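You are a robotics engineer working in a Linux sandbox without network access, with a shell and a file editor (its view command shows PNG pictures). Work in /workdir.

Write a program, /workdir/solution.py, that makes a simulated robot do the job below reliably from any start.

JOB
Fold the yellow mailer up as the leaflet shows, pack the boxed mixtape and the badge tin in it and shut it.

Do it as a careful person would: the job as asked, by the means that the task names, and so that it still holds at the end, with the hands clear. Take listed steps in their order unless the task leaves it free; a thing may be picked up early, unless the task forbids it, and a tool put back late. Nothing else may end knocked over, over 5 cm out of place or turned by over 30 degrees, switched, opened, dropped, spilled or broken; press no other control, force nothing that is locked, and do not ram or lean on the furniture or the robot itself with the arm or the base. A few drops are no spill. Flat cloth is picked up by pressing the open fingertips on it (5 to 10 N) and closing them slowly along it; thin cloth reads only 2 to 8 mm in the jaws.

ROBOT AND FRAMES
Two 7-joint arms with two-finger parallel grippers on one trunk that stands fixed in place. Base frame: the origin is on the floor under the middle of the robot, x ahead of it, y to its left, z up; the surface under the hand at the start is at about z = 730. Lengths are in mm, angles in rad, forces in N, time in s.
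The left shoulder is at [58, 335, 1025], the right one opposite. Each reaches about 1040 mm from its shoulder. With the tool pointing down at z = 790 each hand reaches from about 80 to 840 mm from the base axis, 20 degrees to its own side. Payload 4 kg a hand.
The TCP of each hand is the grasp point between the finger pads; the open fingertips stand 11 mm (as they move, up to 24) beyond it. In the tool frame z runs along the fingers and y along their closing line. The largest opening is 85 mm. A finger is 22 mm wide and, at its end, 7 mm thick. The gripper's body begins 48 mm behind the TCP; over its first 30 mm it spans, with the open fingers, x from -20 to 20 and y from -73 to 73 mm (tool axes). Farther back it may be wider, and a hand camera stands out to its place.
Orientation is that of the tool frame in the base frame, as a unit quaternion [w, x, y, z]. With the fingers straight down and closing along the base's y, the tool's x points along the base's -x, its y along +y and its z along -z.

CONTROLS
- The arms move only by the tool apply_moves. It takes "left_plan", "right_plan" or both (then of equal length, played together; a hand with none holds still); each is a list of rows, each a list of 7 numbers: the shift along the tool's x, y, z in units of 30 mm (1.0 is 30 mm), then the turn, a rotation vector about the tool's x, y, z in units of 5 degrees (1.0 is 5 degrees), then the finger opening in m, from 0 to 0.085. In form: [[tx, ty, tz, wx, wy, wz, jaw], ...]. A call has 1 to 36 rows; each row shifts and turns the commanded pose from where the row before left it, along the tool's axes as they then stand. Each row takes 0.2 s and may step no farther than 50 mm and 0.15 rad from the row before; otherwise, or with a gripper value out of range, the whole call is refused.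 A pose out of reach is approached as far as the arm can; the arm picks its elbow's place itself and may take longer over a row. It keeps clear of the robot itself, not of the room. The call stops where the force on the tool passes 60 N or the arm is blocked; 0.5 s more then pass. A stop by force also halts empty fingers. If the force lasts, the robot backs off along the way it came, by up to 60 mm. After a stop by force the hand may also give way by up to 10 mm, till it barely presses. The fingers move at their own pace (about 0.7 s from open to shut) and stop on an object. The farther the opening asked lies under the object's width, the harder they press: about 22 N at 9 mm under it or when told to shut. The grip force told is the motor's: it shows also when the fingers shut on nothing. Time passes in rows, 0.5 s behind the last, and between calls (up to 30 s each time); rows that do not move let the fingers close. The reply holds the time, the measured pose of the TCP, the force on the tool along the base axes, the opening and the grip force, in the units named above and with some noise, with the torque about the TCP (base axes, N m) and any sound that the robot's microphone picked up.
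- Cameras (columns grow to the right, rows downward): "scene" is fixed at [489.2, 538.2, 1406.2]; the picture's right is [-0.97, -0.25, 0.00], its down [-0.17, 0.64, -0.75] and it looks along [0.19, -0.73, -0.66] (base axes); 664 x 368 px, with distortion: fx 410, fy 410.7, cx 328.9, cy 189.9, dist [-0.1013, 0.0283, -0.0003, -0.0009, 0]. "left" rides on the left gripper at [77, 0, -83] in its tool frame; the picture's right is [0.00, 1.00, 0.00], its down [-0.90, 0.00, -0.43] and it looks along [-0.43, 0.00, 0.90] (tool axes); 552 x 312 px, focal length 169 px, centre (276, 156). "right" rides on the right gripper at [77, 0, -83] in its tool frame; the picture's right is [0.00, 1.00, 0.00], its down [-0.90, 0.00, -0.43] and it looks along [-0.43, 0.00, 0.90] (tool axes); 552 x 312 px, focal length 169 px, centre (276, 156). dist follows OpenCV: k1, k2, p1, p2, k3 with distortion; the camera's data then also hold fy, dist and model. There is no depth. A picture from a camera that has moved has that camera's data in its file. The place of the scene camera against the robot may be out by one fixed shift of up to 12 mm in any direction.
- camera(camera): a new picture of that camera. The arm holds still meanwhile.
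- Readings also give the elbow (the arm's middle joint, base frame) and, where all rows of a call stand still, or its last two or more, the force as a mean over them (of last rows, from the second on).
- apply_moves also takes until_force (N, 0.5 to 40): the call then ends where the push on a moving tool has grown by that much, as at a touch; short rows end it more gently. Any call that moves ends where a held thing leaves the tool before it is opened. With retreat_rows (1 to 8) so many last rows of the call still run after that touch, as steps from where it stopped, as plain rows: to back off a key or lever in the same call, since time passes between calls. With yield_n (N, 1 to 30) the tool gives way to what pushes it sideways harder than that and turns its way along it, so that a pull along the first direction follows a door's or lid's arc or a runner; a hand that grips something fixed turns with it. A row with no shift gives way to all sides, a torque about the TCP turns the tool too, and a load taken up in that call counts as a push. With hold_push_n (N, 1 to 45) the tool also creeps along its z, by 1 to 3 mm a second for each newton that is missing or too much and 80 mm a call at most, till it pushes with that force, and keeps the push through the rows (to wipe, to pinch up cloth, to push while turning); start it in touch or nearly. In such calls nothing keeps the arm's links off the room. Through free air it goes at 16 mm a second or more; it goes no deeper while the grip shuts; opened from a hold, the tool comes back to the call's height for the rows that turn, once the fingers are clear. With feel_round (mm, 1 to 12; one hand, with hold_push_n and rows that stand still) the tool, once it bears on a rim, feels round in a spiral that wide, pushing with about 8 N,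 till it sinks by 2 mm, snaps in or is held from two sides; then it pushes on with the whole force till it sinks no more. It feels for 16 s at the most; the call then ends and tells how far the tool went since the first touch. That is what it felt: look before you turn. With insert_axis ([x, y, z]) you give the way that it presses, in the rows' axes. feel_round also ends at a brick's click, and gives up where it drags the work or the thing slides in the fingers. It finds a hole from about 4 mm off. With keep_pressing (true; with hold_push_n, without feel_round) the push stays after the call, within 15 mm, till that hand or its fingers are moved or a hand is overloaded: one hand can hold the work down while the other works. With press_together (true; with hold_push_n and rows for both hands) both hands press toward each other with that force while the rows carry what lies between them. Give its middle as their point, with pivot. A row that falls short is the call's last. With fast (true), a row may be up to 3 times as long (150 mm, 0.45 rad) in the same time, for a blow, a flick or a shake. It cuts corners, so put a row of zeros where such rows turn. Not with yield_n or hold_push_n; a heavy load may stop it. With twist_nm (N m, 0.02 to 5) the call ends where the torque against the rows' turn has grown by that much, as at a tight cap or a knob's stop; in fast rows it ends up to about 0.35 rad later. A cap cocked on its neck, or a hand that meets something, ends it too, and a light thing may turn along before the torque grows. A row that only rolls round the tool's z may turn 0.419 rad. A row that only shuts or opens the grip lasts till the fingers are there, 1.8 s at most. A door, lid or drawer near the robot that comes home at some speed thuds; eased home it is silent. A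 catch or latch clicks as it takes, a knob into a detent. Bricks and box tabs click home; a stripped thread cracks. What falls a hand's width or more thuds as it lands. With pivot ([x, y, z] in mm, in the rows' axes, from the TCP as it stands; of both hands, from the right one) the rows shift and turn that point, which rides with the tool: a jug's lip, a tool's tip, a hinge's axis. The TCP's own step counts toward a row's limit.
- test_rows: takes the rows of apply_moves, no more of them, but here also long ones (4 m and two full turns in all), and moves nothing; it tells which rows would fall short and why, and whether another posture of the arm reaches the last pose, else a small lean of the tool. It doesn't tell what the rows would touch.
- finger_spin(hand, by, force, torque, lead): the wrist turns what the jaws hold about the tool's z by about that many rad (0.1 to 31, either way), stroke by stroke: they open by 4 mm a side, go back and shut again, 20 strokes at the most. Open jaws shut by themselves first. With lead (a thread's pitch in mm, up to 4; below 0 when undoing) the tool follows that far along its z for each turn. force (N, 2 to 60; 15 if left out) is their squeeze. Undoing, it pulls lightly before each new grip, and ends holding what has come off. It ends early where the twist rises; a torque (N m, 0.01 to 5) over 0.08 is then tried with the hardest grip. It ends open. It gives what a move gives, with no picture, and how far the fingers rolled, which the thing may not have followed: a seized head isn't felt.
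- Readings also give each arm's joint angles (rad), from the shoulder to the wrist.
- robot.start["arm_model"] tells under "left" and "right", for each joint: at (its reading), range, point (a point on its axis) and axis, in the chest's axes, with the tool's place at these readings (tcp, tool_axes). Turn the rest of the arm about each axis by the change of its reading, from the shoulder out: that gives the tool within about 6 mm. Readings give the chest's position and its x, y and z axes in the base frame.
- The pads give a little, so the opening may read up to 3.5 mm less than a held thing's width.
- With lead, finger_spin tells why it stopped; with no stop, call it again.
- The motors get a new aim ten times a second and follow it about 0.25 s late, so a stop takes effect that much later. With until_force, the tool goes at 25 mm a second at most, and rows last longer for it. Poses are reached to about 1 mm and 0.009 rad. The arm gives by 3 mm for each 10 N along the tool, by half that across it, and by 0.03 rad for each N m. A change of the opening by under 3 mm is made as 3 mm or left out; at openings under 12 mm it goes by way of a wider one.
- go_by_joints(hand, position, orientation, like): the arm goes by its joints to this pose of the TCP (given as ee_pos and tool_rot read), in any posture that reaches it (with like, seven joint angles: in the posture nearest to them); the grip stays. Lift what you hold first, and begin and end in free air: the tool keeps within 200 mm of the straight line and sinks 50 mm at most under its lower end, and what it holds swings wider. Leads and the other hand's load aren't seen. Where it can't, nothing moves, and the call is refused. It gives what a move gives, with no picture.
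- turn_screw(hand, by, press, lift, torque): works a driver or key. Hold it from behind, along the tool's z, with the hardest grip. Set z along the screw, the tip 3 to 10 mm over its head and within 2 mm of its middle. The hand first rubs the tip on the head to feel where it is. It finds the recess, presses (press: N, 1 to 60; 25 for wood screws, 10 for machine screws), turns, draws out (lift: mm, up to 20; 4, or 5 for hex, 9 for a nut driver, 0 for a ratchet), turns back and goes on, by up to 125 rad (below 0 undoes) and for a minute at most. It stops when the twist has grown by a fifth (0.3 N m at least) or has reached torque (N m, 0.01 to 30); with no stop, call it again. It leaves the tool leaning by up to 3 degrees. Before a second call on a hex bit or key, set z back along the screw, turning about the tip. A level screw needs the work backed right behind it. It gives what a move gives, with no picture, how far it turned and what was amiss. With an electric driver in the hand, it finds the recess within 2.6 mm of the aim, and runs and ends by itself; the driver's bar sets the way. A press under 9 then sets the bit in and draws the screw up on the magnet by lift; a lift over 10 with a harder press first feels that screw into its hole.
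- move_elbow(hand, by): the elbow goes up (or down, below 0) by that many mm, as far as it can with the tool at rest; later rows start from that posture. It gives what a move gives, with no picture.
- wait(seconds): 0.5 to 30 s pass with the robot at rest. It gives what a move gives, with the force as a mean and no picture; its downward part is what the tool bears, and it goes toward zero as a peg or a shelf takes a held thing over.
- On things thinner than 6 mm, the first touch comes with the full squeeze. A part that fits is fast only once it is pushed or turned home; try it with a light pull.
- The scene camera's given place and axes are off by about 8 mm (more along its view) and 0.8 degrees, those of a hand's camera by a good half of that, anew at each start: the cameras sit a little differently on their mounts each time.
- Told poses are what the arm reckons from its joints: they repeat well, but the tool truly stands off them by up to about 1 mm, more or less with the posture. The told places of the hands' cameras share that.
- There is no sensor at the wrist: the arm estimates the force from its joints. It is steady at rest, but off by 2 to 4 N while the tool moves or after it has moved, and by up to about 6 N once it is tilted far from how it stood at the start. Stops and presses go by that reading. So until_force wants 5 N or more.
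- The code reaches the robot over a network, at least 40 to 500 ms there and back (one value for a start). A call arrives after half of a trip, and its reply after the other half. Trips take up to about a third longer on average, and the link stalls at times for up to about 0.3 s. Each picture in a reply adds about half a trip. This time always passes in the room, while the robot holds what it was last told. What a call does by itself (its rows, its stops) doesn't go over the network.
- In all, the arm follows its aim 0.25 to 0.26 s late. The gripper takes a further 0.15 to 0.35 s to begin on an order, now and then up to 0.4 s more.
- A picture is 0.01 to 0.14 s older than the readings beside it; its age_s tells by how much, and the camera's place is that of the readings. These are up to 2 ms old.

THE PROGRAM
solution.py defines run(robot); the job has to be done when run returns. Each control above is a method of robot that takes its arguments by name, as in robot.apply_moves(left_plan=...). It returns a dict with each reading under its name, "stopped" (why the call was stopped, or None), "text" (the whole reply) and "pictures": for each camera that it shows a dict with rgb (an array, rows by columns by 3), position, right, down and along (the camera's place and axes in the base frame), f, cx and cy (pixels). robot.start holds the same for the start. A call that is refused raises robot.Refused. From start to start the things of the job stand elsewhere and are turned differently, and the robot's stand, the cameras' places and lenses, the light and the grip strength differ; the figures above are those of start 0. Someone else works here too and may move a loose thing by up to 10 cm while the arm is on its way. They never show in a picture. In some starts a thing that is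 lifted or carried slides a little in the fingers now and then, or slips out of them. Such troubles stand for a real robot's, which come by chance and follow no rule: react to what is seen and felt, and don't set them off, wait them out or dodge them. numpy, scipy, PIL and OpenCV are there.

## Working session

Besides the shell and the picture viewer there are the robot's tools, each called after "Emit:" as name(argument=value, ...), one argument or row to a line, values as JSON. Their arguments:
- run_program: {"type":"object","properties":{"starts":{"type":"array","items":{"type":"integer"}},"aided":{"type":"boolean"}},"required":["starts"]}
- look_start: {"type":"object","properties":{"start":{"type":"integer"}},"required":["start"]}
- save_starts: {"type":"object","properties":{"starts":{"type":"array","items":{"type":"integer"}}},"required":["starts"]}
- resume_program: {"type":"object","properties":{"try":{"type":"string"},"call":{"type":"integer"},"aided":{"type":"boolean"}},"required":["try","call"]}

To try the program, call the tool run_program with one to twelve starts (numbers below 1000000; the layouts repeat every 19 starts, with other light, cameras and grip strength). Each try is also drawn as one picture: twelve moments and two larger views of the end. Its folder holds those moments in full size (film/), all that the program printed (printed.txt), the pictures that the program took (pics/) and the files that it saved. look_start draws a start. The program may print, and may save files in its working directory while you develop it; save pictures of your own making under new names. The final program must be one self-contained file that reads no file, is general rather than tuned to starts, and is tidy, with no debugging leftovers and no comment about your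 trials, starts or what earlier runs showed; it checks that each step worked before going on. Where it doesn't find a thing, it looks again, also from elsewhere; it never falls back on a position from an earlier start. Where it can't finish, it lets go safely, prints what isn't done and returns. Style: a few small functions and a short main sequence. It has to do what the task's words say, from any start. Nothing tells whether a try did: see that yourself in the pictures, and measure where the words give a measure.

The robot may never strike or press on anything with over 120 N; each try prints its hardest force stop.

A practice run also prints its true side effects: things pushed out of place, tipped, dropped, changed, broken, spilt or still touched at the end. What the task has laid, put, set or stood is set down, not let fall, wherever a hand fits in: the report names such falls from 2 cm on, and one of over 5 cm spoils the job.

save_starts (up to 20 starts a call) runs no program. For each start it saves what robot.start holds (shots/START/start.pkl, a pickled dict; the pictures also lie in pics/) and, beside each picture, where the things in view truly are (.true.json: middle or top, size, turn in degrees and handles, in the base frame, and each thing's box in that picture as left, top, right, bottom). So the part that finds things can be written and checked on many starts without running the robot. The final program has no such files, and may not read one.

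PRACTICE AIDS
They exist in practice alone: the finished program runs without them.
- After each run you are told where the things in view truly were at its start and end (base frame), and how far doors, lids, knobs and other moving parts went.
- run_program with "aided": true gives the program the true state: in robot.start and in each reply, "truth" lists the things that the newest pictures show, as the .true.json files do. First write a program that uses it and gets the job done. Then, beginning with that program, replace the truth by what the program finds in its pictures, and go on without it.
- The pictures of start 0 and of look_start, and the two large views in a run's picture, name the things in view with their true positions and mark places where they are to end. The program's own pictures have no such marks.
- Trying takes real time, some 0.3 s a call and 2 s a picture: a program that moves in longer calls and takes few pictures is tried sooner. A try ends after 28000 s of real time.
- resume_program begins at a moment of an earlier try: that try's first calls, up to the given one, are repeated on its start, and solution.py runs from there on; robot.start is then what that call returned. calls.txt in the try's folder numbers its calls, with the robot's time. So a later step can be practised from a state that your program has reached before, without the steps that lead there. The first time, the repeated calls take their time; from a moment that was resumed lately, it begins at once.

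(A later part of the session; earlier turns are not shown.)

View /workdir/mont.png

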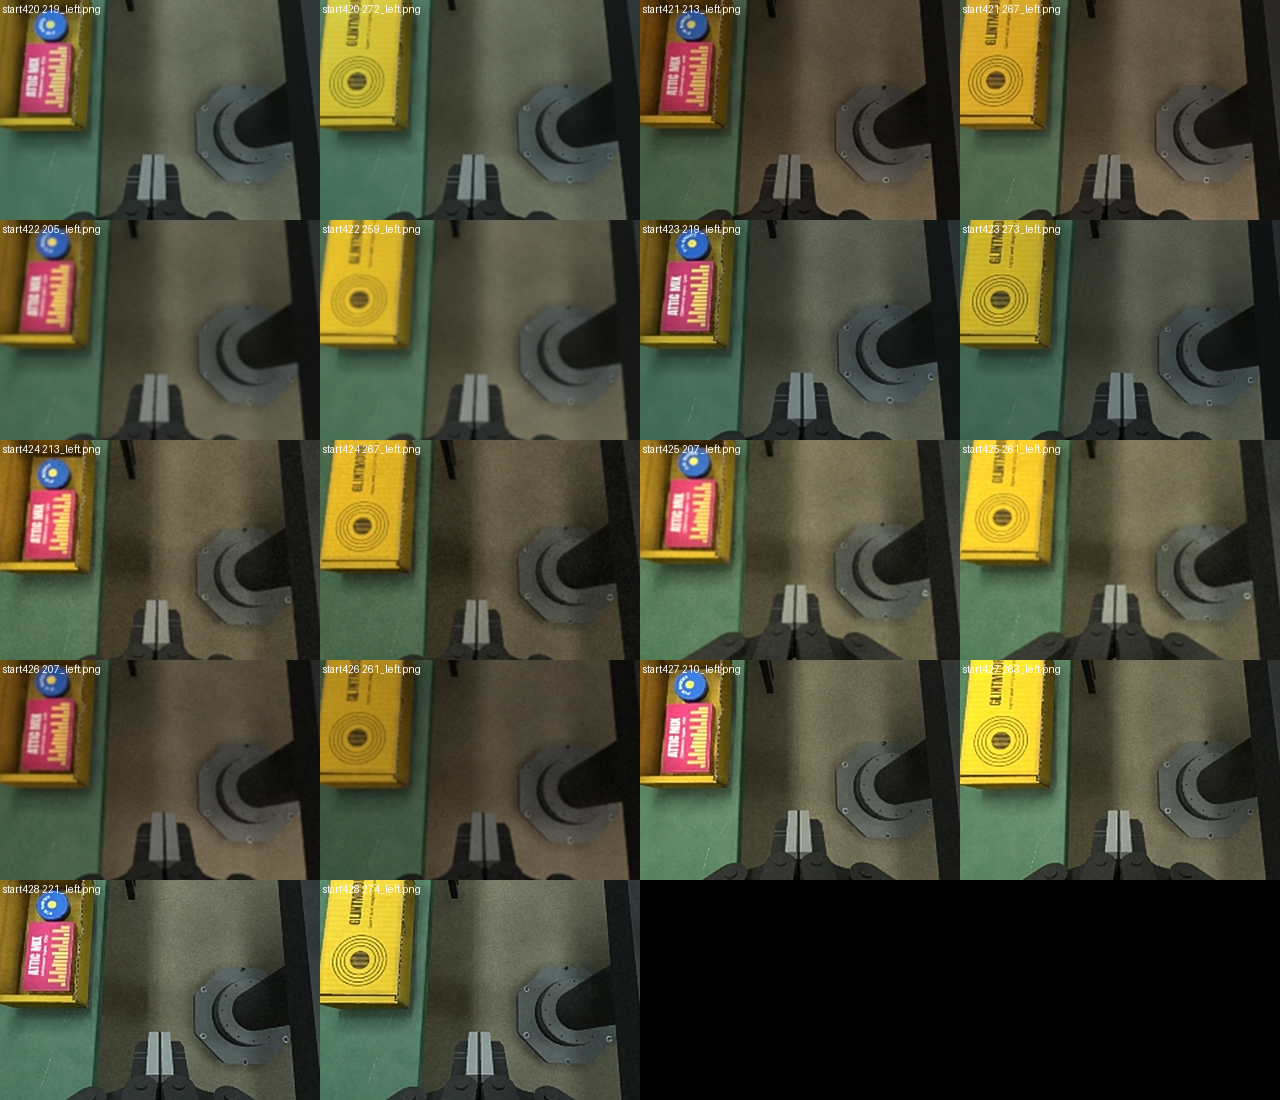

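```bash
cd /workdir && md5sum solution.py final_b.py 2>/dev/null; python3 -c "import ast;ast.parse(open('solution.py').read());print('parses')"; wc -l solution.py; grep -nE "open\(|truth|pickle|imwrite|np\.(load|save)" solution.py | head
```

```text
ec970d82b249aa97e522bf0fc6c287db  solution.py
ec970d82b249aa97e522bf0fc6c287db  final_b.py
parses
1216 solution.py
```

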